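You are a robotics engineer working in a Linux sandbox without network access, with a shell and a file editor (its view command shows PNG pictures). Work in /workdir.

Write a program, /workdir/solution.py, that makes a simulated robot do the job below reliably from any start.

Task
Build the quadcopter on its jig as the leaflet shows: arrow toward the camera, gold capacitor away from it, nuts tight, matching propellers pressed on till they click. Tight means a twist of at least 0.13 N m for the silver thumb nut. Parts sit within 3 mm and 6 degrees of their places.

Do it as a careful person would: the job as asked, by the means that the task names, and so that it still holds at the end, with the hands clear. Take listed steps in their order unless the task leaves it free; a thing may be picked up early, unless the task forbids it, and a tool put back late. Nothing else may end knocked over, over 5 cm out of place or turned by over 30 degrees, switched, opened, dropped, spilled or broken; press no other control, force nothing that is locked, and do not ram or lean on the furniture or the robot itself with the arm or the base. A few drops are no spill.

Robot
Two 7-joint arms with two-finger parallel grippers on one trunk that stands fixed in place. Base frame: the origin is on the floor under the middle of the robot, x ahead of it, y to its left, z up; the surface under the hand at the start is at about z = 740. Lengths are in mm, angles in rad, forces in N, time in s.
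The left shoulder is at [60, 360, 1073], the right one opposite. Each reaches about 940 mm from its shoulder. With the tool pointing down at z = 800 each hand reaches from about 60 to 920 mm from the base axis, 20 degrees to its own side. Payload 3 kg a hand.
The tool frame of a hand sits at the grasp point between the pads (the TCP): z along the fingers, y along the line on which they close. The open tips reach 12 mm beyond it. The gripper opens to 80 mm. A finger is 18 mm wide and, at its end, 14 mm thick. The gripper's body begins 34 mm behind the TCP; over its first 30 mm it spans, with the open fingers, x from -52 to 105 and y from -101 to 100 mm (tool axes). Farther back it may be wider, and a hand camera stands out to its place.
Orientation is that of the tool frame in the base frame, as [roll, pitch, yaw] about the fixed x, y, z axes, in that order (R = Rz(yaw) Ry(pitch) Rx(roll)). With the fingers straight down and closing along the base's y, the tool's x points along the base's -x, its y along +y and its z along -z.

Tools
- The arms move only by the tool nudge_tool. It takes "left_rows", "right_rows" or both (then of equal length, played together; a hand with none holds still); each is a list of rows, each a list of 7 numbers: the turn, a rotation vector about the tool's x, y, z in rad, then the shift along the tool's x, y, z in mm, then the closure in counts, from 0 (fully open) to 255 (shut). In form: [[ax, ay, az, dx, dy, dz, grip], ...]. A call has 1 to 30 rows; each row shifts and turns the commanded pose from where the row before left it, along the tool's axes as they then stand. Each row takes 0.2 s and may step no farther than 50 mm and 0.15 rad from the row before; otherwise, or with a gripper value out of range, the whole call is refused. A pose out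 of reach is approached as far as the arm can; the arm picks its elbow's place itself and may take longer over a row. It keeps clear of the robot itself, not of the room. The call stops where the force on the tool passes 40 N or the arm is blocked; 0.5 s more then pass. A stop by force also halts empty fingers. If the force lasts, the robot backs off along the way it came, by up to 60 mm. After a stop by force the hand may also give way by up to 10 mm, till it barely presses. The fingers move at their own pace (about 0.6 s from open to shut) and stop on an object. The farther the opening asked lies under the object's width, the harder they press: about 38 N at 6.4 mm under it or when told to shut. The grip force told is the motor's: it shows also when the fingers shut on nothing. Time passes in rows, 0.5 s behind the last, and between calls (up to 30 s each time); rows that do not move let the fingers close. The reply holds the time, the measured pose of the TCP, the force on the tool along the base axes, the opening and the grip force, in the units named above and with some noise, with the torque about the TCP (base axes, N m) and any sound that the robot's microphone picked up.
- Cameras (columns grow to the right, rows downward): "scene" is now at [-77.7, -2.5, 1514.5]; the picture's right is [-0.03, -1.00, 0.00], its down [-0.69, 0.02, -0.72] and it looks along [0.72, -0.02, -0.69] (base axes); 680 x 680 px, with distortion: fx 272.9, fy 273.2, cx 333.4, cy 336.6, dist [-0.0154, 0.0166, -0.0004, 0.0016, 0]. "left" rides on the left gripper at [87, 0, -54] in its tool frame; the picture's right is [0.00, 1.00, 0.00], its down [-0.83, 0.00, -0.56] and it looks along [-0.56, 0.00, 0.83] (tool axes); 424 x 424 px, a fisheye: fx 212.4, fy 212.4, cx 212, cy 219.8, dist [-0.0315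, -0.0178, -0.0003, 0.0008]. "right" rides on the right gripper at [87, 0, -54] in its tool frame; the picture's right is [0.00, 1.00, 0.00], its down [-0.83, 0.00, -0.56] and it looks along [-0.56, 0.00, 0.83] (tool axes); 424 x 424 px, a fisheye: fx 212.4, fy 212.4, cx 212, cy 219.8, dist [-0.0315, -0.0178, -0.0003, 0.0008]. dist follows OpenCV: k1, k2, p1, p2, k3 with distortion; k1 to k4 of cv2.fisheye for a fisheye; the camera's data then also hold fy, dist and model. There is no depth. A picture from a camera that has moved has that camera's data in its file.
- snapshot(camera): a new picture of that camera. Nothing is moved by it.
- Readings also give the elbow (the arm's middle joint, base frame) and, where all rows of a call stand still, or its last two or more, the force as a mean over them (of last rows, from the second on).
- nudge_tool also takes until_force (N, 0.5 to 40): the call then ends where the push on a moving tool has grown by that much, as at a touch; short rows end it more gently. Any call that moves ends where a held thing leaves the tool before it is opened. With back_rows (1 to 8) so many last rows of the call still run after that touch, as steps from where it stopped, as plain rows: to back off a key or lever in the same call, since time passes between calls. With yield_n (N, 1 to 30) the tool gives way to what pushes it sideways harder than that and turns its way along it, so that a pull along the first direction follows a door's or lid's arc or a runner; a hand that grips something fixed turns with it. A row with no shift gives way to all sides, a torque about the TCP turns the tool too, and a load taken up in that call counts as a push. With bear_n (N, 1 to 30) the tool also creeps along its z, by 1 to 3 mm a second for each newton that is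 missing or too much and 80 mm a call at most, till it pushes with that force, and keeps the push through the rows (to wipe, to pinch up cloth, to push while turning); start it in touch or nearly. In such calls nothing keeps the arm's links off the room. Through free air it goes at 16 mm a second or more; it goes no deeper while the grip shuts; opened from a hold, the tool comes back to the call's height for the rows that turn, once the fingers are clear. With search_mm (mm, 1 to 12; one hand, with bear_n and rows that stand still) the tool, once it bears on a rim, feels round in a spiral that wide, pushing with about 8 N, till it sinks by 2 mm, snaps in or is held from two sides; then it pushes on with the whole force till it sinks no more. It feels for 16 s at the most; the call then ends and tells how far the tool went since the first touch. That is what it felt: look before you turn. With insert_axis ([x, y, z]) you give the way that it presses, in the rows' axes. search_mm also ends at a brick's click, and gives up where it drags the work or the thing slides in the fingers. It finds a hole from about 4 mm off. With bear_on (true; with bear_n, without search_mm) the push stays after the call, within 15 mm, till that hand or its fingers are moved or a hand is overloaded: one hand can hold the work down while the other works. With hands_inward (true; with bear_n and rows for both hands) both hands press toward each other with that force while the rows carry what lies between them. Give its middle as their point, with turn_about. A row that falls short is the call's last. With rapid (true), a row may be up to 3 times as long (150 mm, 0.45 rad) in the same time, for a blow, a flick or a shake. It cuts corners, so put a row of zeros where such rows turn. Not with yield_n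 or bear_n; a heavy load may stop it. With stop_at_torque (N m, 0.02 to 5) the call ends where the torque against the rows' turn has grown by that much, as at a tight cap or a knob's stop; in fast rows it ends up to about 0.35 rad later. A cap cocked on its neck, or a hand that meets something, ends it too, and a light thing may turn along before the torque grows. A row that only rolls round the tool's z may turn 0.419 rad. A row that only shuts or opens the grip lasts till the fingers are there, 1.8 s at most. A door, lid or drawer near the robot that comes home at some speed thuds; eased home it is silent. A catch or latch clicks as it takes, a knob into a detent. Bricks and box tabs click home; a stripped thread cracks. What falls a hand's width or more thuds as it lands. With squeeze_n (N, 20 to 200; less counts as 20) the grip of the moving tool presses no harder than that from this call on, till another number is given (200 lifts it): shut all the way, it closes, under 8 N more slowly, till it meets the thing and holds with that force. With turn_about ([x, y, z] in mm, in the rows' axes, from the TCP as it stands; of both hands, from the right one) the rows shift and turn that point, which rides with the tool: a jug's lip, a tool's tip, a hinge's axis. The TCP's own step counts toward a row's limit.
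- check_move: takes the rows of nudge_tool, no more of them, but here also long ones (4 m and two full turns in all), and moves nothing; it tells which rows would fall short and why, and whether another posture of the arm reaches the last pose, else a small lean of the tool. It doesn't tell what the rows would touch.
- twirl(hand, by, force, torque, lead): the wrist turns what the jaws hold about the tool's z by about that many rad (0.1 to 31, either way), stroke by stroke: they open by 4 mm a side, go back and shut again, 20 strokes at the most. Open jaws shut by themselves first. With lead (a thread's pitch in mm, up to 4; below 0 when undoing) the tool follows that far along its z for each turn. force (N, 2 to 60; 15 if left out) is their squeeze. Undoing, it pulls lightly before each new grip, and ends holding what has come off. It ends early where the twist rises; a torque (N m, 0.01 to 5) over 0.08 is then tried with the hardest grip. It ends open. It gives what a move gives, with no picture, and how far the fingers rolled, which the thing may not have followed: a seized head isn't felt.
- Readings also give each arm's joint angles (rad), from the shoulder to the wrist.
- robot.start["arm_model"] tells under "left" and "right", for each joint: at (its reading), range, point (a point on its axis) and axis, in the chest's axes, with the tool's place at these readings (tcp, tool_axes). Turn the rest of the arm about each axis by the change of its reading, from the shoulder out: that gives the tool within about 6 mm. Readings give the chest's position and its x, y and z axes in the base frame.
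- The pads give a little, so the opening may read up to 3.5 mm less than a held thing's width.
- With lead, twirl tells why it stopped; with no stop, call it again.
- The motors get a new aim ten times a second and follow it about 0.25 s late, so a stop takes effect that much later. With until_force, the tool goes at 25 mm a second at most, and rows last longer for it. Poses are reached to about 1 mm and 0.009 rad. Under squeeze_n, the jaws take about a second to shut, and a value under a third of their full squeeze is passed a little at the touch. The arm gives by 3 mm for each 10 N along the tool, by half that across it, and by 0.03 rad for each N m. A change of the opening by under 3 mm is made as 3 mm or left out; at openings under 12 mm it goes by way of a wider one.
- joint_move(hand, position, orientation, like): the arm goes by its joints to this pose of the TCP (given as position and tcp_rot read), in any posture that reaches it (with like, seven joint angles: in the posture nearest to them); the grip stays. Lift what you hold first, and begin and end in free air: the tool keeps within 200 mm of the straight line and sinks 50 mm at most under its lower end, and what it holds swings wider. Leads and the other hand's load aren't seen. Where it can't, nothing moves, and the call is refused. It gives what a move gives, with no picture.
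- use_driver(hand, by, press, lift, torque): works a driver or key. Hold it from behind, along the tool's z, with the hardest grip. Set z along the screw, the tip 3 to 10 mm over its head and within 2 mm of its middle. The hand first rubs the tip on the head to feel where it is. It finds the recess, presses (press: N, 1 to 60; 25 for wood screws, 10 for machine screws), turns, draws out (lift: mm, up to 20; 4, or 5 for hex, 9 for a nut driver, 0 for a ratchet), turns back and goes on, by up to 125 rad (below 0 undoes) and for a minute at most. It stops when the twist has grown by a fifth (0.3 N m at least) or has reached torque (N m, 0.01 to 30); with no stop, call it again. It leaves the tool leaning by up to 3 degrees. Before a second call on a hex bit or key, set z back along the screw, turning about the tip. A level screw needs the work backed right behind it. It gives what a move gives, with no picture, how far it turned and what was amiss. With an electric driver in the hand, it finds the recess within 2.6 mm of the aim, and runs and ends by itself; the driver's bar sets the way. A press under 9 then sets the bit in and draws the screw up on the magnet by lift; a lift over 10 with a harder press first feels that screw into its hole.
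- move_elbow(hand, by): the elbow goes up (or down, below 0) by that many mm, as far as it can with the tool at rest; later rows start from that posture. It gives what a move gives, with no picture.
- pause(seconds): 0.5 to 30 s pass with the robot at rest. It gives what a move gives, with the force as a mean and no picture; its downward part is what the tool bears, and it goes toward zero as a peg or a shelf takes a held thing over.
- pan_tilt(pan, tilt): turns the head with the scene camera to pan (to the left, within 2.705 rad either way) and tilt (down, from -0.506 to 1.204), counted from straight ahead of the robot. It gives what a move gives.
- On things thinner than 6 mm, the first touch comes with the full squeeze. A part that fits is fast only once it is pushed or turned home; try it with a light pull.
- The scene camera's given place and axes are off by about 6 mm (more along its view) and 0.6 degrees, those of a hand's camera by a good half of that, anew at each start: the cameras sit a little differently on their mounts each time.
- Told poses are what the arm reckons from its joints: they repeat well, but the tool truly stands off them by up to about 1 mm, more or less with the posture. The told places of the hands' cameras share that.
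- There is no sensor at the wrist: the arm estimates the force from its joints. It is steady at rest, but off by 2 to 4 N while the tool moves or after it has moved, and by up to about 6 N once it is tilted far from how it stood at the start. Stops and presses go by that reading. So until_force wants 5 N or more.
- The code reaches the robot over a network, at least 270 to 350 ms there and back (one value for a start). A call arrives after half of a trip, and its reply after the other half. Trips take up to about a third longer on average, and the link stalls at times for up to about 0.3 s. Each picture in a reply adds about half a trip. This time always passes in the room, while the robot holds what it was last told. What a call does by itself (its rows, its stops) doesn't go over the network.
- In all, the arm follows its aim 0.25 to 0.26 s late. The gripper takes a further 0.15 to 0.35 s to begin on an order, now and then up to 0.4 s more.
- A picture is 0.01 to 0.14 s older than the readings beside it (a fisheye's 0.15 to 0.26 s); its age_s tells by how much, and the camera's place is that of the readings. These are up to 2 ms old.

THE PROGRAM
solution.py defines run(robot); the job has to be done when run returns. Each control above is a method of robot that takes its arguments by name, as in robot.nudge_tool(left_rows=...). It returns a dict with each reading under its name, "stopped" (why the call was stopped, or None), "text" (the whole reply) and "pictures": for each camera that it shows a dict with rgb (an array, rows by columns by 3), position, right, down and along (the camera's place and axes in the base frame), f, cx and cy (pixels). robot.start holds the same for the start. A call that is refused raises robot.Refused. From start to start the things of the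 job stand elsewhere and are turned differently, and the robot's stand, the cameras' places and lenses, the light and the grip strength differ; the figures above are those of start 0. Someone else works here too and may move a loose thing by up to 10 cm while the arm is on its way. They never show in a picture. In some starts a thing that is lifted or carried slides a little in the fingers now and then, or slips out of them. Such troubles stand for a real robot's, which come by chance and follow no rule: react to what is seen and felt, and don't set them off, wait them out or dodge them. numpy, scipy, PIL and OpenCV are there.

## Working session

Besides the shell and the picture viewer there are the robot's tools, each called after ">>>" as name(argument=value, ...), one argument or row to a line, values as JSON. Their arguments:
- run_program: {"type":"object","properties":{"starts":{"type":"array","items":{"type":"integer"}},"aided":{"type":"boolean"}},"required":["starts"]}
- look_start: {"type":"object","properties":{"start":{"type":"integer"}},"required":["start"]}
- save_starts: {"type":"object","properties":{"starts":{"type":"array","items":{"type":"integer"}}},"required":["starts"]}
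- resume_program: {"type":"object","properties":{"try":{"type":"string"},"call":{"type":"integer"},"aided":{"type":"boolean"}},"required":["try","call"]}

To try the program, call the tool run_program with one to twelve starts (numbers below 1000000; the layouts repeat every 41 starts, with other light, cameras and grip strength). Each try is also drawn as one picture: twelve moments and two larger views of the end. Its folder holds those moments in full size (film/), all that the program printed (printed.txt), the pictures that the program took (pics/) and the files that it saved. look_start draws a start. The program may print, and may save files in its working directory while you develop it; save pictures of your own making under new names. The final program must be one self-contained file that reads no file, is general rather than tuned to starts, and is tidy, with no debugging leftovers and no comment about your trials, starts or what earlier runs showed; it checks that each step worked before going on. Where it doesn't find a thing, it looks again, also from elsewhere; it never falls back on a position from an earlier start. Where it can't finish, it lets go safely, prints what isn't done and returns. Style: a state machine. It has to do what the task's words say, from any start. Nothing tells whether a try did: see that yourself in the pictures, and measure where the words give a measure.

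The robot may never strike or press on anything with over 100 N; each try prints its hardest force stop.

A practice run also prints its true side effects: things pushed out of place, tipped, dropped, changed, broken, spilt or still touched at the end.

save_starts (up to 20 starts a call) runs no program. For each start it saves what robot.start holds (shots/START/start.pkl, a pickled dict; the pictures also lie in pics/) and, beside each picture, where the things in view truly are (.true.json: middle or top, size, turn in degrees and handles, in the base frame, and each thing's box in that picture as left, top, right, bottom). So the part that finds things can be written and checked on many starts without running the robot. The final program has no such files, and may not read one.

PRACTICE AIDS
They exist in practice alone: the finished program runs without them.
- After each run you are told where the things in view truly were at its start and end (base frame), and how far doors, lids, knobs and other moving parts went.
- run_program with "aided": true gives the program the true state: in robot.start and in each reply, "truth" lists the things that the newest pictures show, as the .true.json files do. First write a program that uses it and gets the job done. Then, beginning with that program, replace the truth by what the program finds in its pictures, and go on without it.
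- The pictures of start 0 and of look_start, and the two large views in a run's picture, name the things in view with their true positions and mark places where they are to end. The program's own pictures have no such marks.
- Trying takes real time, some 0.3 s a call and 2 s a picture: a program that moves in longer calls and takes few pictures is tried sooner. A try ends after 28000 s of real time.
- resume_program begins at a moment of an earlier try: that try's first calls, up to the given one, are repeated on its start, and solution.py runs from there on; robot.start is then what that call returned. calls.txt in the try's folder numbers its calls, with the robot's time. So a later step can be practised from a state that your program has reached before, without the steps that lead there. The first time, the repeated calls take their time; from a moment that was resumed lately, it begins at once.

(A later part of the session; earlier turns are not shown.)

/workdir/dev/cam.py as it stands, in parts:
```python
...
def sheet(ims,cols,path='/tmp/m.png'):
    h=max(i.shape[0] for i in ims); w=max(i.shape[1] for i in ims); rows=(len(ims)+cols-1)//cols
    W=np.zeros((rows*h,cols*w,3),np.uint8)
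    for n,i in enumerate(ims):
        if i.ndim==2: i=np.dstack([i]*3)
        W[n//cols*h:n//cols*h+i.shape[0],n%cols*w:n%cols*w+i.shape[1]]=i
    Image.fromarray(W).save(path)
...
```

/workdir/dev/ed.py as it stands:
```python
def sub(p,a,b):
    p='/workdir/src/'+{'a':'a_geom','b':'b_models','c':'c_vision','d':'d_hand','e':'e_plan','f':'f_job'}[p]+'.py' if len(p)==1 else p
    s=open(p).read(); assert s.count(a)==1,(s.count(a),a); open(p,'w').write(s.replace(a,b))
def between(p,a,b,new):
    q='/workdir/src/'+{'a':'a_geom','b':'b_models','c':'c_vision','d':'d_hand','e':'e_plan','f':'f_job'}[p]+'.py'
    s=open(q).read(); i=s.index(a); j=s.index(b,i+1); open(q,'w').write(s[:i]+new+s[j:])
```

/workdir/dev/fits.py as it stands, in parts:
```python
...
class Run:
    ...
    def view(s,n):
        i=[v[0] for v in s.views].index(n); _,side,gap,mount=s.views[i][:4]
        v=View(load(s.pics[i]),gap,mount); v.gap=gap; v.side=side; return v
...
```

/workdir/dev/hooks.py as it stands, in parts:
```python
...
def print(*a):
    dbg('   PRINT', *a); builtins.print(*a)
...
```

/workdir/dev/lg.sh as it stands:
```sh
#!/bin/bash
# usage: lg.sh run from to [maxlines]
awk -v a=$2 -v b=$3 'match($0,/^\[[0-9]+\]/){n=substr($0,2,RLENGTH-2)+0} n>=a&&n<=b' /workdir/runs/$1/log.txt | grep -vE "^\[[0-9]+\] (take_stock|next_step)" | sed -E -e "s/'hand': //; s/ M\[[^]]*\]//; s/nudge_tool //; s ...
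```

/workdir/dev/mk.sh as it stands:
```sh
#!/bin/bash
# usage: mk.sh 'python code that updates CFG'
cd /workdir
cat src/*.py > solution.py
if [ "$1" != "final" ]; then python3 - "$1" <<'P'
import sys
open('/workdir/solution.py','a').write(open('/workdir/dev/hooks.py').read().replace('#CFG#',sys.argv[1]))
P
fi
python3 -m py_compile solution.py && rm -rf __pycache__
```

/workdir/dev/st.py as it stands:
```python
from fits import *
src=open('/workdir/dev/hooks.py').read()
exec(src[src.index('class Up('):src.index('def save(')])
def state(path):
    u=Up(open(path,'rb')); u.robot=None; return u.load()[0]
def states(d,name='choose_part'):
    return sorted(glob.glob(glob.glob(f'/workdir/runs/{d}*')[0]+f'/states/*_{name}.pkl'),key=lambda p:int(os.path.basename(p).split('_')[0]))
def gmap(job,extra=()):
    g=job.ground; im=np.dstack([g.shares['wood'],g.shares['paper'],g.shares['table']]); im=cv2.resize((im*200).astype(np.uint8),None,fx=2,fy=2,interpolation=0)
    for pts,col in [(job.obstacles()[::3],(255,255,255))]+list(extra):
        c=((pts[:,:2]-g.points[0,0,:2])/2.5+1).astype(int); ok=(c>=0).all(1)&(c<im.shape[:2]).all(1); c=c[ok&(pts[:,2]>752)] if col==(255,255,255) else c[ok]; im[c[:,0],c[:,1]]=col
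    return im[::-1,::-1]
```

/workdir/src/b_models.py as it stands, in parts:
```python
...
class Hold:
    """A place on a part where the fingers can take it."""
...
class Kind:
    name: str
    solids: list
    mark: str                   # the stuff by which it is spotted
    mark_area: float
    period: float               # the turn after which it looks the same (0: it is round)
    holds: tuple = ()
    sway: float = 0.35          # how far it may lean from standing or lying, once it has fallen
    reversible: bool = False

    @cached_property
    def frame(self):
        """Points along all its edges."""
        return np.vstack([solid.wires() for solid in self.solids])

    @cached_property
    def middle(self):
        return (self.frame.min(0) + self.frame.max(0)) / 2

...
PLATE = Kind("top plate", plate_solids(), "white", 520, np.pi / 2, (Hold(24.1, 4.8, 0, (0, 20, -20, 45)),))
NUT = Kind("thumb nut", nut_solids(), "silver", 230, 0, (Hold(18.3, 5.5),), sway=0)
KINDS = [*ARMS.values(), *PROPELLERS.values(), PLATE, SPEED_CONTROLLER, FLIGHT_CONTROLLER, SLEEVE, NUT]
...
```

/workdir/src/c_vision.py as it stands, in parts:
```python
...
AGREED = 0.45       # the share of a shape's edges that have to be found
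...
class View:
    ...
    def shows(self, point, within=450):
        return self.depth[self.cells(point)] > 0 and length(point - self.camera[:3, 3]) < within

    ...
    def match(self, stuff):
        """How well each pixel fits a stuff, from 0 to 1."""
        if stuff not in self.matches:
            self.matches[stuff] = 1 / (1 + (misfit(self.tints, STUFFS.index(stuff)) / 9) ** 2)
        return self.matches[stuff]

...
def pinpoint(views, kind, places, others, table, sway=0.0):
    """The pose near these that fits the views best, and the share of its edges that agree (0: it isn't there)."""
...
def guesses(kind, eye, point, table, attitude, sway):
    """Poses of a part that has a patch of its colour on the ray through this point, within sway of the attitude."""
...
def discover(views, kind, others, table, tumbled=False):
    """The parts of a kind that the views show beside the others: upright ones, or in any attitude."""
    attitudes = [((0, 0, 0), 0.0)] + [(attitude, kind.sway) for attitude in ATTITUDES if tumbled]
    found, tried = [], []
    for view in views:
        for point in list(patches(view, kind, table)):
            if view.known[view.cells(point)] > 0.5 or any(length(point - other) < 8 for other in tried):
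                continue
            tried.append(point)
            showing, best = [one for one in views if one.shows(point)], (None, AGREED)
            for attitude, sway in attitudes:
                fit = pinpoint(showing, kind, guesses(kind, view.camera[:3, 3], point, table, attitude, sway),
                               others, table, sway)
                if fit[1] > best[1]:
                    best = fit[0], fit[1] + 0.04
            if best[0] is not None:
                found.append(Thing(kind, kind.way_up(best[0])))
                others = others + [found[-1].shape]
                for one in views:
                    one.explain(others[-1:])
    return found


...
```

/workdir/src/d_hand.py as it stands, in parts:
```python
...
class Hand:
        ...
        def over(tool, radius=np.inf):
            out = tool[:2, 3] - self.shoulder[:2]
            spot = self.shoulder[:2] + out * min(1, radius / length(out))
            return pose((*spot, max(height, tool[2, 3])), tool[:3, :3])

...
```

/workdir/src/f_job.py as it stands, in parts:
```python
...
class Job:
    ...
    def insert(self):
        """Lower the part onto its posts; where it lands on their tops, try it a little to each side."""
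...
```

```bash
cd /workdir && W=190 dev/lg.sh 027_start57 447 600 200 | grep -v "agreed 0.[0-3]" | head -70; echo; sed -n '/\] survey/,/next_step/p' runs/027_start57/log.txt | grep -v refine | cut -c1-100
```

```text
[447] choose_part near right nut
[447] choose_part near left nut
 plan right grip [ -0. 0. -17.5 0. 0. 0. ] open 13 cost 1.5 twist 4 spare 255
[447] measure_part near left nut
 PRINT near left nut: the part isn't where it was seen
[454] choose_part near left nut
 plan left grip [ -0. 0. -17.5 0. 0. 0. ] open 13 cost 1.0 twist -7 spare 169
[454] measure_part near left nut
 PRINT near left nut: the part isn't where it was seen
[463] search near left nut
 refine ['thumb nut'] [468, 470, 474, 476] d [-1.17 -0.47 1.39 -0.12 -0.13 0. ] at [834.44 381.89 746.75 3.46] tilt 90 agreed 0.46
 refine ['thumb nut'] [468, 470, 474, 476] d [ 0.91 -1.37 2.4 -0. -0.04 -0. ] at [826.55 373.52 747.23 88.28] tilt 90 agreed 0.55
 refine ['thumb nut'] [468, 470, 474, 476] d [ 0.65 -0.6 -1. 0.1 0.02 -0. ] at [ 845.5 380. 747.35 -118.51] tilt 90 agreed 0.43
 refine ['thumb nut'] [468, 470, 474, 476] d [ 1.18 -0.25 0.33 0.5 0.08 -0. ] at [ 838. 381.65 746.75 -106.35] tilt 90 agreed 0.45
 thumb nut [826.55 373.52 747.23 88.28] tilt 90
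[478] choose_part near left nut
 PRINT near left nut: there is no way to take the part where it lies
[478] search near left nut
 refine ['thumb nut'] [481, 483, 491] d [ 0.32 -1.19 -0.67 0.03 0.15 -0. ] at [818.59 362.28 746.83 112.04] tilt 90 agreed 0.40
 refine ['thumb nut'] [481, 483, 489, 491] d [ 1.82 -0.31 0.71 0.21 0.04 0. ] at [ 846.47 381.78 746.16 -108.77] tilt 90 agreed 0.41
 refine ['thumb nut'] [500, 502] d [ 1.65 -2.99 -1.97 0.01 0.03 0. ] at [625.78 619.11 784.41 122.57] tilt 90 agreed 0.45
 refine ['thumb nut'] [513, 517, 519] d [-0.44 0.21 0.71 0. 0. -0.36] at [ 640.6 -401.07 746.82 51.85] tilt 0 agreed 1.00
 refine ['thumb nut'] [513, 517, 519] d [-0.44 0.21 0.71 0. 0. -0.36] at [ 640.6 -401.07 746.82 51.85] tilt 0 agreed 1.00
 refine ['thumb nut'] [513, 517, 519] d [-0.55 -0.54 -0.14 0.88 1.36 0. ] at [ 641.48 -392.12 756.22 -107.82] tilt 90 agreed 0.86
 refine ['thumb nut'] [513, 517, 519] d [-0.17 0.14 0.49 -0.02 -0.49 -0. ] at [ 635.26 -394.64 755.66 -99.63] tilt 90 agreed 0.67
 refine ['thumb nut'] [513, 517, 519] d [-0.07 -0.3 0.93 0.14 -0.16 0. ] at [ 632.12 -402.79 757.95 -91.28] tilt 90 agreed 0.75
 refine ['thumb nut'] [513, 517, 519] d [ 0.27 -0.91 -0.61 -0. 0.01 0. ] at [ 636.05 -408.27 757.57 -44.25] tilt 90 agreed 0.93
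 refine ['thumb nut'] [513, 517, 519] d [-0.43 -1.23 0.52 -0. 0.14 -0. ] at [ 637.41 -408.82 757.59 -21.43] tilt 90 agreed 0.82
 refine ['thumb nut'] [513, 517, 519] d [-0.34 -0.56 -0.48 0.03 0.12 -0. ] at [ 646.57 -406.7 758.06 45.51] tilt 90 agreed 0.87
 refine ['thumb nut'] [513, 517, 519] d [ 0.5 -0.73 -0.18 -0.45 -1.06 0. ] at [ 648.85 -399.91 758.47 89.77] tilt 90 agreed 0.84
 refine ['thumb nut'] [513, 517, 519] d [-0.07 -1.62 0.14 0.03 0.05 0. ] at [ 647.96 -397.54 758.29 106.76] tilt 90 agreed 0.66
 refine ['thumb nut'] [513, 517, 519] d [ 0.17 0.56 -0.47 -0. 0. -0.3 ] at [ 640.7 -401.04 766.16 -0. ] tilt 180 agreed 0.81
 thumb nut [ 640.6 -401.07 746.82 51.85] tilt 0
[527] choose_part near left nut
 plan right grip [ -0. 0. -17.5 0. 0. 0. ] open 13 cost 1.5 twist 4 spare 215
[527] measure_part near left nut
 refine ['thumb nut'] [531, 533] d [0.26 0.22 0.07 0. 0. 1.7 ] at [ 640.7 -400.82 745.97 52.45] tilt 0 agreed 1.00
[533] grasp near left nut
 #535 {uf: 7.0} -> p[641.1, -400.8, 777.8] F[0.2, -1.6, -0.5] g31.4/0.0 {}
 #536 {uf: 7.0} -> p[640.3, -400.3, 763.5] F[0.6, -1.4, 0.2] g31.4/0.1 {}
 held [-0.47 -0.06 0.13 -0.21 0.29 -0.25] gap 17.6
[538] carry near left nut
[542] align near left nut
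 refine ['thumb nut'] [543] d [ 0.62 0.03 0.95 -0. -0.07 0.02] at [718.71 32.15 816.66 0.16] tilt 0 agreed 1.00
 refine ['thumb nut'] [543] d [0.19 0.05 1.31 0. 0.71 0.03] at [718.27 32.17 817.02 0.16] tilt 1 agreed 1.00
 refine ['jig'] [543] d [-0.4 0.47 0. 0. -0.01 -0.01] at [749.48 0.32 739.76 -0.04] tilt 0 agreed 0.77
 part vs seat [ 0.37 0.16 15.57 0.11 -0.29 0. ] held [-1.08 -0.03 -0.82 -0.2 0.21 -0.27]
[547] insert near left nut
 #548 {uf: 7.0} -> p[717.1, 32.2, 822.0] F[1.1, -2.2, 0.8] g17.6/44.1 {'stopped': 'r12 change'
 part vs seat [ 0.8 -0.1 4.07 0.23 -0.41 0. ] held [-1.08 -0.03 -0.82 -0.2 0.21 -0.27]
[548] let_go near left nut
[550] inspect near left nut
 refine ['thumb nut'] [551] d [ 0.01 0.09 0.28 -0.04 0.03 -0. ] at [717.51 32.43 805.54 -0.04] tilt 0 agreed 0.98
[551] choose_part near left nut
 plan left grip [ -0. 0. -17.5 0. 0. 0. ] open 13 cost 1.2 twist -4 spare 71
[551] measure_part near left nut
 refine ['thumb nut'] [559, 561] d [ 0.9 -0.55 -0.77 0. 0. 0.13] at [716.78 31.54 805. -4.68] tilt 0 agreed 1.00
[561] grasp near left nut
 #563 {uf: 7.0} -> p[717.4, 31.1, 836.6] F[0.1, 0.5, 1.3] g31.4/0.0 {}
 #564 {uf: 7.0} -> p[716.9, 31.1, 822.9] F[-1.2, 0.8, 1.6] g31.4/0.1 {}
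 held [ 0.39 -0.01 0.5 -0.03 -0.11 0.04] gap 17.6
[565] tighten near left nut
 #567 twirl {'left', 'by': 31, 'force': 30, 'torque': 0.2, 'lead': 0.8} -> p[717.0, 31.9, 821.9] F[-0.5, -0.1, -0.9] g28.8/0.1 {'fingers rolled': '19.373', 'strokes': '7'}
 NUT [] (19.373, False) []
 #569 twirl {'left', 'by': 31, 'force': 30, 'torque': 0.2, 'lead': 0.8} -> p[717.2, 31.0, 820.5] F[-1.2, 0.0, -0.1] g28.8/0.0 {'fingers rolled': '15.708', 'strokes': '6'}
 NUT (15.708, False) []
 #571 twirl {'left', 'by': 31, 'force': 30, 'torque': 0.2, 'lead': 0.8} -> p[718.0, 31.3, 821.0] F[0.2, 0.2, -0.5] g28.8/0.1 {'stopped': 'the twist at the wrist rose to the torque asked for'
 NUT (3.211, True) []

[43] survey  (45s cpu 6)
    green motor arm [704.91 304.92 760.41  -2.74] tilt 0
    green motor arm [707.6  364.75 760.57  -2.7 ] tilt 0
    orange motor arm [702.33 244.88 760.28  -2.83] tilt 0
    orange motor arm [710.3  424.44 760.65  -2.83] tilt 0
    green propeller [813.71 171.62 737.86  18.74] tilt 0
    green propeller [832.86 447.96 738.11  21.04] tilt 0
    orange propeller [812.89 348.99 737.99  12.69] tilt 0
    orange propeller [936.53 271.28 737.78  -1.64] tilt 0
    top plate [ 791.92 -388.14  756.45    0.28] tilt 0
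    speed controller [ 742.07 -263.32  756.38    0.51] tilt 0
    flight controller [ 830.93 -263.04  756.94   -0.15] tilt 0
    red sleeve [ 661.43 -308.63  747.44   72.23] tilt 0
    red sleeve [ 660.76 -248.84  747.66  113.23] tilt 0
    red sleeve [ 662.55 -428.74  745.1   100.87] tilt 0
    red sleeve [ 662.22 -368.72  746.85  114.29] tilt 0
    thumb nut [ 595.85 -248.67  746.27   28.41] tilt 0
    thumb nut [ 596.15 -308.82  746.23  130.73] tilt 0
    thumb nut [ 596.52 -368.87  746.53 -178.92] tilt 0
    thumb nut [ 596.67 -428.88  746.3    78.7 ] tilt 0
    thumb nut [628.84 630.89 754.83   3.93] tilt 0
[69] next_step  (170s cpu 34)
```

```bash
cd /workdir && W=190 dev/lg.sh 027_start82 428 480 200 | grep -v "agreed 0.[0-3]" | head -50; cat dev/cam.py | head -30
```

```text
[428] choose_part near right nut
[428] choose_part near left nut
 plan right grip [ -0. 0. -17.5 0. 0. 0. ] open 13 cost 1.5 twist -3 spare 200
[428] measure_part near left nut
 PRINT near left nut: the part isn't where it was seen
[435] search near left nut
 refine ['thumb nut'] [437, 439, 441, 443, 448, 450] d [ 0.44 0.09 0.04 -0. 0. -1. ] at [ 734.94 -340.18 746.27 36.71] tilt 0 agreed 1.00
 refine ['thumb nut'] [437, 439, 441, 443, 448, 450] d [ 0.44 0.09 0.04 -0. 0. -1. ] at [ 734.94 -340.18 746.27 36.71] tilt 0 agreed 1.00
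 refine ['thumb nut'] [437, 439, 441, 443, 448, 450] d [-1.24 0.85 -0.11 3.12 1.88 -0. ] at [ 734.97 -331.44 756.4 -88.8 ] tilt 90 agreed 0.77
 refine ['thumb nut'] [437, 439, 441, 443, 448, 450] d [-0.2 0.02 0.12 1.09 0.42 -0. ] at [ 730.71 -332.37 756.36 -59.91] tilt 90 agreed 0.75
 refine ['thumb nut'] [437, 439, 441, 443, 448, 450] d [ 0.29 0.49 0.46 -0.65 -0.28 -0. ] at [ 726.46 -337.02 755.59 -31.76] tilt 90 agreed 0.66
 refine ['thumb nut'] [437, 439, 441, 443, 448, 450] d [-0.53 1.21 1.22 0.52 -1.35 -0. ] at [ 730.09 -347.53 755.23 -42.61] tilt 90 agreed 0.71
 refine ['thumb nut'] [437, 439, 441, 443, 448, 450] d [-0.76 0.08 0.53 1.65 -1.12 -0. ] at [ 736.27 -348.78 755.99 -40.44] tilt 90 agreed 0.58
 refine ['thumb nut'] [437, 439, 441, 443, 448, 450] d [ 0.07 -0.87 -0.29 -0.65 1.2 0. ] at [ 741.11 -346.17 756.33 10.47] tilt 90 agreed 0.73
 refine ['thumb nut'] [437, 439, 441, 443, 448, 450] d [-0.26 -0.44 -0.79 -0.28 0.89 -0. ] at [ 743.48 -341.07 756.79 51.52] tilt 90 agreed 0.86
 refine ['thumb nut'] [437, 439, 441, 443, 448, 450] d [-0.08 0.05 -1.01 0.4 0.62 -0. ] at [ 739.12 -332.77 756.77 -124.92] tilt 90 agreed 0.83
 refine ['thumb nut'] [437, 439, 441, 443, 448, 450] d [ 0.19 -0.3 -1.34 -0. -0. -0.57] at [ 734.73 -340.32 766.31 0. ] tilt 180 agreed 0.75
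 thumb nut [ 734.94 -340.18 746.27 36.71] tilt 0
[450] choose_part near left nut
 plan right grip [ -0. 0. -17.5 0. 0. 0. ] open 13 cost 1.6 twist -5 spare 123
[450] measure_part near left nut
 refine ['thumb nut'] [455, 457] d [0.41 0.09 0.11 0. 0. 0.6 ] at [ 734.77 -340.21 746.59 39.32] tilt 0 agreed 1.00
[457] grasp near left nut
 #459 {uf: 7.0} -> p[734.7, -339.3, 778.5] F[0.4, 0.0, 0.3] g31.6/0.0 {}
 #460 {uf: 7.0} -> p[734.9, -339.6, 769.8] F[-0.5, -0.3, 0.2] g31.6/0.0 {'stopped': 'r7 changed'
 PRINT near left nut: the fingers didn't get round the part as they should
[462] choose_part near left nut
 plan right grip [ -0. 0. -17.5 0. 0. 0. ] open 13 cost 1.9 twist 52 spare 123
[462] measure_part near left nut
 refine ['thumb nut'] [466, 468] d [ 0.03 0.08 0.75 0. 0. -0.85] at [ 734.66 -340.21 746.85 40.69] tilt 0 agreed 1.00
[468] grasp near left nut
 #470 {uf: 7.0} -> p[734.7, -340.5, 778.7] F[0.7, -0.6, 0.3] g31.6/0.0 {}
 #471 {uf: 7.0} -> p[734.5, -340.2, 764.1] F[0.2, -0.8, 0.3] g31.6/0.0 {}
 held [-0.17 0.01 -0.25 0.03 0. -0.12] gap 17.6
[473] carry near left nut
[474] align near left nut
 refine ['thumb nut'] [475] d [-0.18 -0.09 -0.28 -0.01 0.1 0. ] at [718.01 30.19 816.88 -0.09] tilt 0 agreed 1.00
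 refine ['thumb nut'] [475] d [-0.08 -0.08 -0.41 -0.01 0.42 -0.01] at [718.11 30.19 816.75 -0.1 ] tilt 0 agreed 1.00
 refine ['thumb nut'] [475] d [ 0.39 -0.08 2.31 -0.03 0.22 -0.01] at [718.57 30.19 816.48 -0.1 ] tilt 0 agreed 1.00
 refine ['jig'] [475] d [-0.08 -0.36 -0.1 -0.03 -0.01 0.04] at [749.97 -1.22 739.96 -0.04] tilt 0 agreed 0.85
 part vs seat [-0.06 -0.17 15.12 0.2 -0.01 0. ] held [-0.02 -0.07 0.04 0.04 0.1 -0.12]
[476] insert near left nut
 #477 {uf: 7.0} -> p[718.0, 31.0, 822.7] F[1.6, 0.2, 0.7] g17.6/43.9 {'stopped': 'r12 change'
 part vs seat [ 0.04 0.1 3.72 0.08 -0.01 0. ] held [-0.02 -0.07 0.04 0.04 0.1 -0.12]
[477] let_go near left nut
[479] inspect near left nut
 refine ['thumb nut'] [480] d [ 0.02 -0.36 0.09 0.05 0.06 -0.02] at [718.01 30.48 805.26 -0.06] tilt 0 agreed 1.00
[480] choose_part near left nut
 plan left grip [ -0. 0. -17.5 0. 0. 0. ] open 13 cost 1.3 twist -3 spare 70
[480] measure_part near left nut
import numpy as np, cv2, json, pickle
from PIL import Image
def load(path):
    d=json.load(open(path.replace('.png','.json'))); d['rgb']=np.array(Image.open(path).convert('RGB'))
    for k in ['position','right','down','along','dist']: d[k]=np.array(d[k],float)
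    return d
def axes(c):
    M=np.array([c['right'],c['down'],c['along']]).T
    u,_,vt=np.linalg.svd(M); return u@vt
def proj(c,P):
    P=np.asarray(P,float); q=(P-c['position'])@axes(c); x,y,z=q[...,0],q[...,1],q[...,2]; k=c['dist']
    if c['model']=='fisheye':
        r=np.hypot(x,y)+1e-9; t=np.arctan2(r,z); t2=t*t; s=t*(1+t2*(k[0]+t2*(k[1]+t2*(k[2]+t2*k[3]))))/r
        return np.stack([c['f']*x*s+c['cx'],c['fy']*y*s+c['cy']],-1)
    x=x/z;y=y/z;r2=x*x+y*y;s=1+k[0]*r2+k[1]*r2*r2+k[4]*r2**3
    return np.stack([c['f']*(x*s+2*k[2]*x*y+k[3]*(r2+2*x*x))+c['cx'],c['fy']*(y*s+k[2]*(r2+2*y*y)+2*k[3]*x*y)+c['cy']],-1)
def ray(c,uv):
    uv=np.asarray(uv,float); k=c['dist']
    if c['model']=='fisheye':
        x=(uv[...,0]-c['cx'])/c['f']; y=(uv[...,1]-c['cy'])/c['fy']; td=np.hypot(x,y)+1e-9; t=td.copy()
        for _ in range(15):
            t2=t*t; t=td/(1+t2*(k[0]+t2*(k[1]+t2*(k[2]+t2*k[3]))))
        d=np.stack([x/td*np.sin(t),y/td*np.sin(t),np.cos(t)],-1)
    else:
        K=np.array([[c['f'],0,c['cx']],[0,c['fy'],c['cy']],[0,0,1]])
        n=cv2.undistortPoints(uv.reshape(-1,1,2),K,np.array(k)).reshape(uv.shape)
        d=np.concatenate([n,np.ones(n.shape[:-1]+(1,))],-1); d/=np.linalg.norm(d,axis=-1,keepdims=True)
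    return d@axes(c).T
def hit(c,uv,z):
    d=ray(c,uv); return c['position']+d*((z-c['position'][2])/d[...,2])[...,None]
```

```bash
cd /workdir/dev && export OMP_NUM_THREADS=1 && sed -n 30,60p cam.py; cat fits.py; grep -h "refine \['thumb nut'\]" ../runs/02[07]_*/log.txt | grep -v "tilt [1-9]" | awk '{print $NF}' | sort -n | uniq -c | awk '{printf "%s:%s ",$2,$1}'
```

```text
    d=ray(c,uv); return c['position']+d*((z-c['position'][2])/d[...,2])[...,None]
def tri(obs):
    A=np.zeros((3,3));b=np.zeros(3)
    for c,uv in obs:
        d=ray(c,uv);M=np.eye(3)-np.outer(d,d);A+=M;b+=M@c['position']
    return np.linalg.solve(A,b)
def plane(c,o,ex,ey,nx,ny,res,interp=cv2.INTER_CUBIC):
    i,j=np.meshgrid(np.arange(nx)-nx/2,np.arange(ny)-ny/2)
    P=np.asarray(o,float)+res*(i[...,None]*np.asarray(ex,float)+j[...,None]*np.asarray(ey,float))
    uv=proj(c,P).astype(np.float32)
    return cv2.remap(c['rgb'],uv[...,0],uv[...,1],interp)
def persp(c,target,half_mm,n=800):
    t=np.asarray(target,float); d=t-c['position']; d/=np.linalg.norm(d)
    ex=np.cross(d,[0,0,1.]); 
    if np.linalg.norm(ex)<0.05: ex=np.array([0,-1.,0])
    ex/=np.linalg.norm(ex); ey=np.cross(d,ex)
    return plane(c,t,ex,ey,n,n,2*half_mm/n)
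def sheet(ims,cols,path='/tmp/m.png'):
    h=max(i.shape[0] for i in ims); w=max(i.shape[1] for i in ims); rows=(len(ims)+cols-1)//cols
    W=np.zeros((rows*h,cols*w,3),np.uint8)
    for n,i in enumerate(ims):
        if i.ndim==2: i=np.dstack([i]*3)
        W[n//cols*h:n//cols*h+i.shape[0],n%cols*w:n%cols*w+i.shape[1]]=i
    Image.fromarray(W).save(path)
def grid(im,x0,y0,scale,step=10):
    im=np.ascontiguousarray(im).copy()
    h,w=im.shape[:2]
    for u in range(int(np.ceil(x0/step))*step,int(x0+w/scale),step):
        X=int((u-x0+0.5)*scale); cv2.line(im,(X,0),(X,8),(255,255,0),1)
        if u%(2*step)==0: cv2.putText(im,str(u),(X-12,22),0,0.4,(255,255,0),1)
        for v in range(int(np.ceil(y0/step))*step,int(y0+h/scale),step):
from lib import *
import os
def kind_of(n): return [k for k in KINDS+[JIG] if k.name==n][0]
def fmt(m):
    v = step_of(m); return np.r_[v[:3], np.degrees(v[3:])]
class Run:
    def __init__(s,d):
        s.d=d if os.path.isdir(d) else glob.glob(f'/workdir/runs/{d}*')[0]
        s.fits,s.views=pickle.load(open(s.d+'/fits.pkl','rb'))
        s.pics=sorted(p for p in glob.glob(s.d+'/pics/*.png') if not os.path.basename(p).startswith('000'))
        s.pics.sort(key=lambda p:int(os.path.basename(p).split('_')[0]))
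    def view(s,n):
        i=[v[0] for v in s.views].index(n); _,side,gap,mount=s.views[i][:4]
        v=View(load(s.pics[i]),gap,mount); v.gap=gap; v.side=side; return v
    def fit(s,n,name=None):
        return [f for f in s.fits if n in [v[0] for v in f['views']] and (name is None or name in f['kind'][0])]
def over(v,place,kind,k=4,others=[],pad=14):
    w=wire(v,place,kind.solids,[v.hand]+others)
    P=v.pixels(apply(place,kind.frame)); lo=np.maximum(P.min(0)-pad,0).astype(int); hi=np.minimum(P.max(0)+pad,423).astype(int)
    return show(v,[],crop=(lo[0],lo[1],hi[0],hi[1]),k=k,wire=w)
0.00:23 0.04:2 0.05:8 0.06:1 0.07:2 0.09:1 0.10:10 0.11:3 0.12:2 0.14:2 0.15:5 0.17:1 0.18:3 0.19:4 0.20:2 0.21:2 0.22:2 0.23:7 0.24:3 0.25:1 0.26:3 0.27:3 0.28:3 0.30:2 0.32:2 0.33:6 0.34:1 0.35:1 0.36:1 0.37:1 0.38:2 0.41:1 0.48:1 0.56:2 0.57:1 0.59:8 0.60:1 0.61:1 0.62:3 0.68:1 0.69:1 0.77:1 0.80:3 0.81:2 0.83:2 0.84:9 0.85:5 0.86:2 0.87:2 0.88:1 0.89:3 0.91:10 0.92:8 0.93:10 0.94:6 0.95:9 0.96:25 0.97:8 0.98:33 0.99:28 1.00:279 
```

```bash
cd /workdir/dev && export OMP_NUM_THREADS=1 && cat > /tmp/t.py <<'P'
import sys; sys.path.insert(0,'/workdir/dev')
from st import *
import cam
# every nut fit in the survey of all runs: real or phantom?
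for d in sorted(glob.glob('/workdir/runs/02[07]_*'))+sorted(glob.glob('/workdir/runs/017_*')):
    try: R=Run(d)
    except Exception as e: continue
    out=[]
    for f in R.fits:
        if f['kind'][0]=='thumb nut' and len(f['views'])>=1 and f['views'][-1][0]<72 and f['agreed']>0.3:
            p=f['out'][:3,3]; out.append(f"{'' if p[1]<-150 and p[1]>-560 and p[0]<800 else 'PH'+str(p.round())}{f['agreed']:.2f}")
    print(os.path.basename(d),*out)
R=Run('027_start57')
ims=[]
for f in R.fits:
    if f['kind'][0]=='thumb nut' and f['agreed']>0.45 and f['out'][1,3]>300 and len(ims)<6:
        for n in [v[0] for v in f['views']][:2]:
            ims.append(cv2.resize(over(R.view(n),f['out'],NUT,k=4,pad=35),(320,320)))
cam.sheet(ims,3)
P
python3 /tmp/t.py
```

```text
020_start53 1.00 1.00 1.00 1.00
020_start54 1.00 1.00 1.00 1.00
020_start57 1.00 1.00 1.00 1.00
020_start62 1.00 1.00 1.00 1.00 PH[638. 633. 750.]0.38 PH[632. 586. 797.]0.33
020_start65 1.00 1.00 1.00 1.00
020_start72
020_start73 1.00 1.00 1.00
020_start75 1.00 1.00 1.00 1.00
027_start57 1.00 1.00 1.00 0.97 PH[629. 631. 755.]0.48 PH[631. 584. 802.]0.38
027_start62 1.00 1.00 1.00 1.00 PH[642. 633. 750.]0.33
027_start65 1.00 1.00 1.00 0.99 PH[626. 620. 772.]0.41
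027_start72 0.97 1.00 1.00 1.00 PH[639. 640. 741.]0.33
027_start75 1.00 1.00 1.00 1.00 PH[632. 634. 752.]0.33
027_start79 1.00 1.00 0.99 1.00
027_start80 0.98 1.00 0.97 1.00 PH[618. 590. 796.]0.32
027_start82 1.00 1.00 1.00 1.00
017_start44 0.96 1.00 1.00 1.00
017_start46 1.00 1.00 1.00 1.00 PH[638. 627. 760.]0.48
017_start56 1.00 1.00 1.00 1.00
017_start61 1.00 1.00 1.00 1.00
017_start71 1.00 1.00 1.00 1.00
017_start73 1.00 1.00 1.00
017_start76 1.00 1.00 1.00 1.00
017_start78 1.00 1.00 PH[ 684. -143.  747.]1.00 1.00
```

View /tmp/m.png

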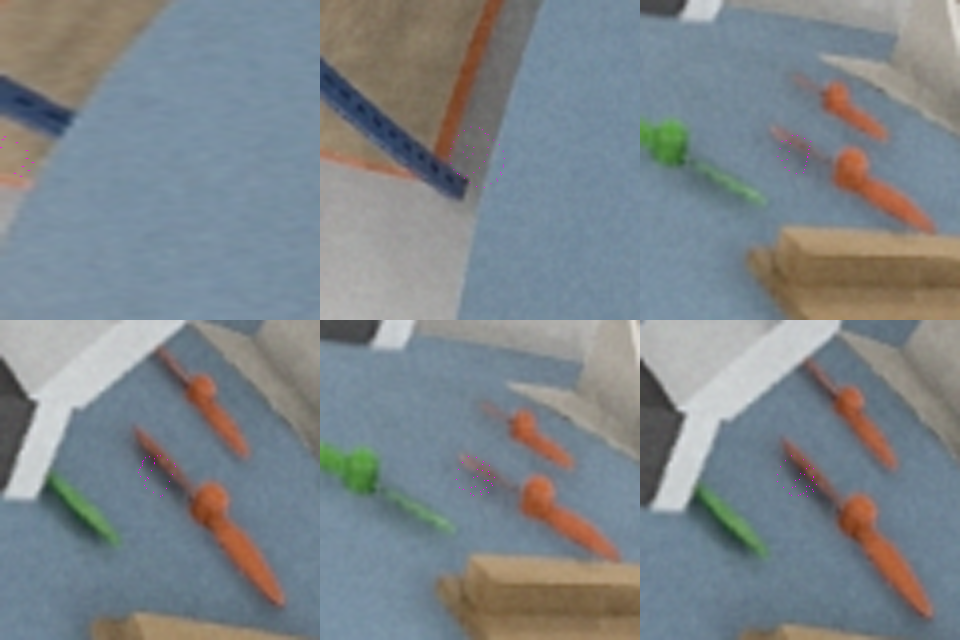

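```bash
cd /workdir/dev && export OMP_NUM_THREADS=1 && cat > /tmp/t.py <<'P'
import sys,re; sys.path.insert(0,'/workdir/dev')
import glob,numpy as np,collections
up=collections.defaultdict(list); 
for d in sorted(glob.glob('/workdir/runs/0[12]*')):
    try: L=open(d+'/log.txt').read().split('\n')
    except: continue
    fits={}
    for l in L:
        m=re.match(r"\s+refine \['(.*?)'\].* at (\[.*?\]) tilt (\d+) agreed ([\d.]+)",l)
        if m: fits[(m.group(1),m.group(2).replace(' ','')[:12])]=float(m.group(4)); continue
        m=re.match(r"    (\w[\w ]+) (\[.*\]) tilt (\d+)",l)
        if m and (m.group(1),m.group(2).replace(' ','')[:12]) in fits:
            a=fits.pop((m.group(1),m.group(2).replace(' ','')[:12]))
            if int(m.group(3))>2: print(d[-11:],l.strip(),a)
            else: up[m.group(1)].append(a)
for k,v in up.items(): print(k,len(v),np.sort(v)[:10])
P
python3 /tmp/t.py
```

```text
017_start44 thumb nut [ 585.45 -270.04  746.67   19.37] tilt 90 0.55
017_start44 thumb nut [ 600.75 -275.93  755.83  -99.06] tilt 90 0.67
017_start76 thumb nut [789.43 349.72 746.8   74.17] tilt 90 0.46
017_start78 thumb nut [ 647.38 -204.41  747.02    8.62] tilt 90 0.46
017_start78 thumb nut [ 648.22 -290.52  747.69 -124.19] tilt 90 0.5
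020_start75 red sleeve [ 769.36  -99.23  743.74 -100.17] tilt 87 0.88
027_start57 thumb nut [826.55 373.52 747.23  88.28] tilt 90 0.55
027_start72 orange motor arm [705.09 602.88 791.72 -20.78] tilt 32 0.46
027_start75 orange motor arm [576.   163.95 752.79   6.04] tilt 90 0.82
green motor arm 49 [0.41 0.76 0.77 0.77 0.77 0.78 0.78 0.79 0.79 0.8 ]
orange motor arm 51 [0.35 0.49 0.73 0.76 0.76 0.76 0.76 0.77 0.78 0.78]
green propeller 52 [0.77 0.79 0.8  0.86 0.91 0.93 0.94 0.94 0.94 0.94]
orange propeller 53 [0.65 0.77 0.79 0.86 0.91 0.97 0.97 0.97 0.97 0.98]
top plate 24 [0.92 0.94 0.95 0.96 0.96 0.96 0.97 0.97 0.97 0.98]
speed controller 24 [0.5  0.63 0.69 0.7  0.7  0.7  0.71 0.74 0.74 0.75]
flight controller 24 [0.65 0.67 0.69 0.7  0.72 0.72 0.72 0.75 0.75 0.76]
red sleeve 96 [0.69 0.69 0.7  0.7  0.7  0.71 0.71 0.73 0.74 0.74]
thumb nut 106 [0.48 0.48 0.65 0.95 0.96 0.96 0.97 0.97 0.97 0.97]
```

```bash
cd /workdir && python3 - <<'P'
import sys; sys.path.insert(0,'/workdir/dev')
from ed import *
sub('b','''    reversible: bool = False
''','''    reversible: bool = False
    plain: bool = False         # it has so few features that other things pass for it easily
''')
sub('b','''(Hold(18.3, 5.5),), sway=0)''','''(Hold(18.3, 5.5),), sway=0, plain=True)''')
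between('c','''            showing, best = [one''','''            if best[0] is not None:''','''            showing, best = [one for one in views if one.shows(point)], (None, AGREED + 0.17 * kind.plain)
            for attitude, sway in attitudes:
                fit = pinpoint(showing, kind, guesses(kind, view.camera[:3, 3], point, table, attitude, sway),
                               others, table, sway)
                if fit[1] > max(best[1], AGREED + 0.08 * (sway > 0)):
                    best = fit[0], fit[1] + 0.04
''')
P
dev/mk.sh "CFG.update(drop='_RNG.uniform() < 0.09')"
```

```text
(no output)
```

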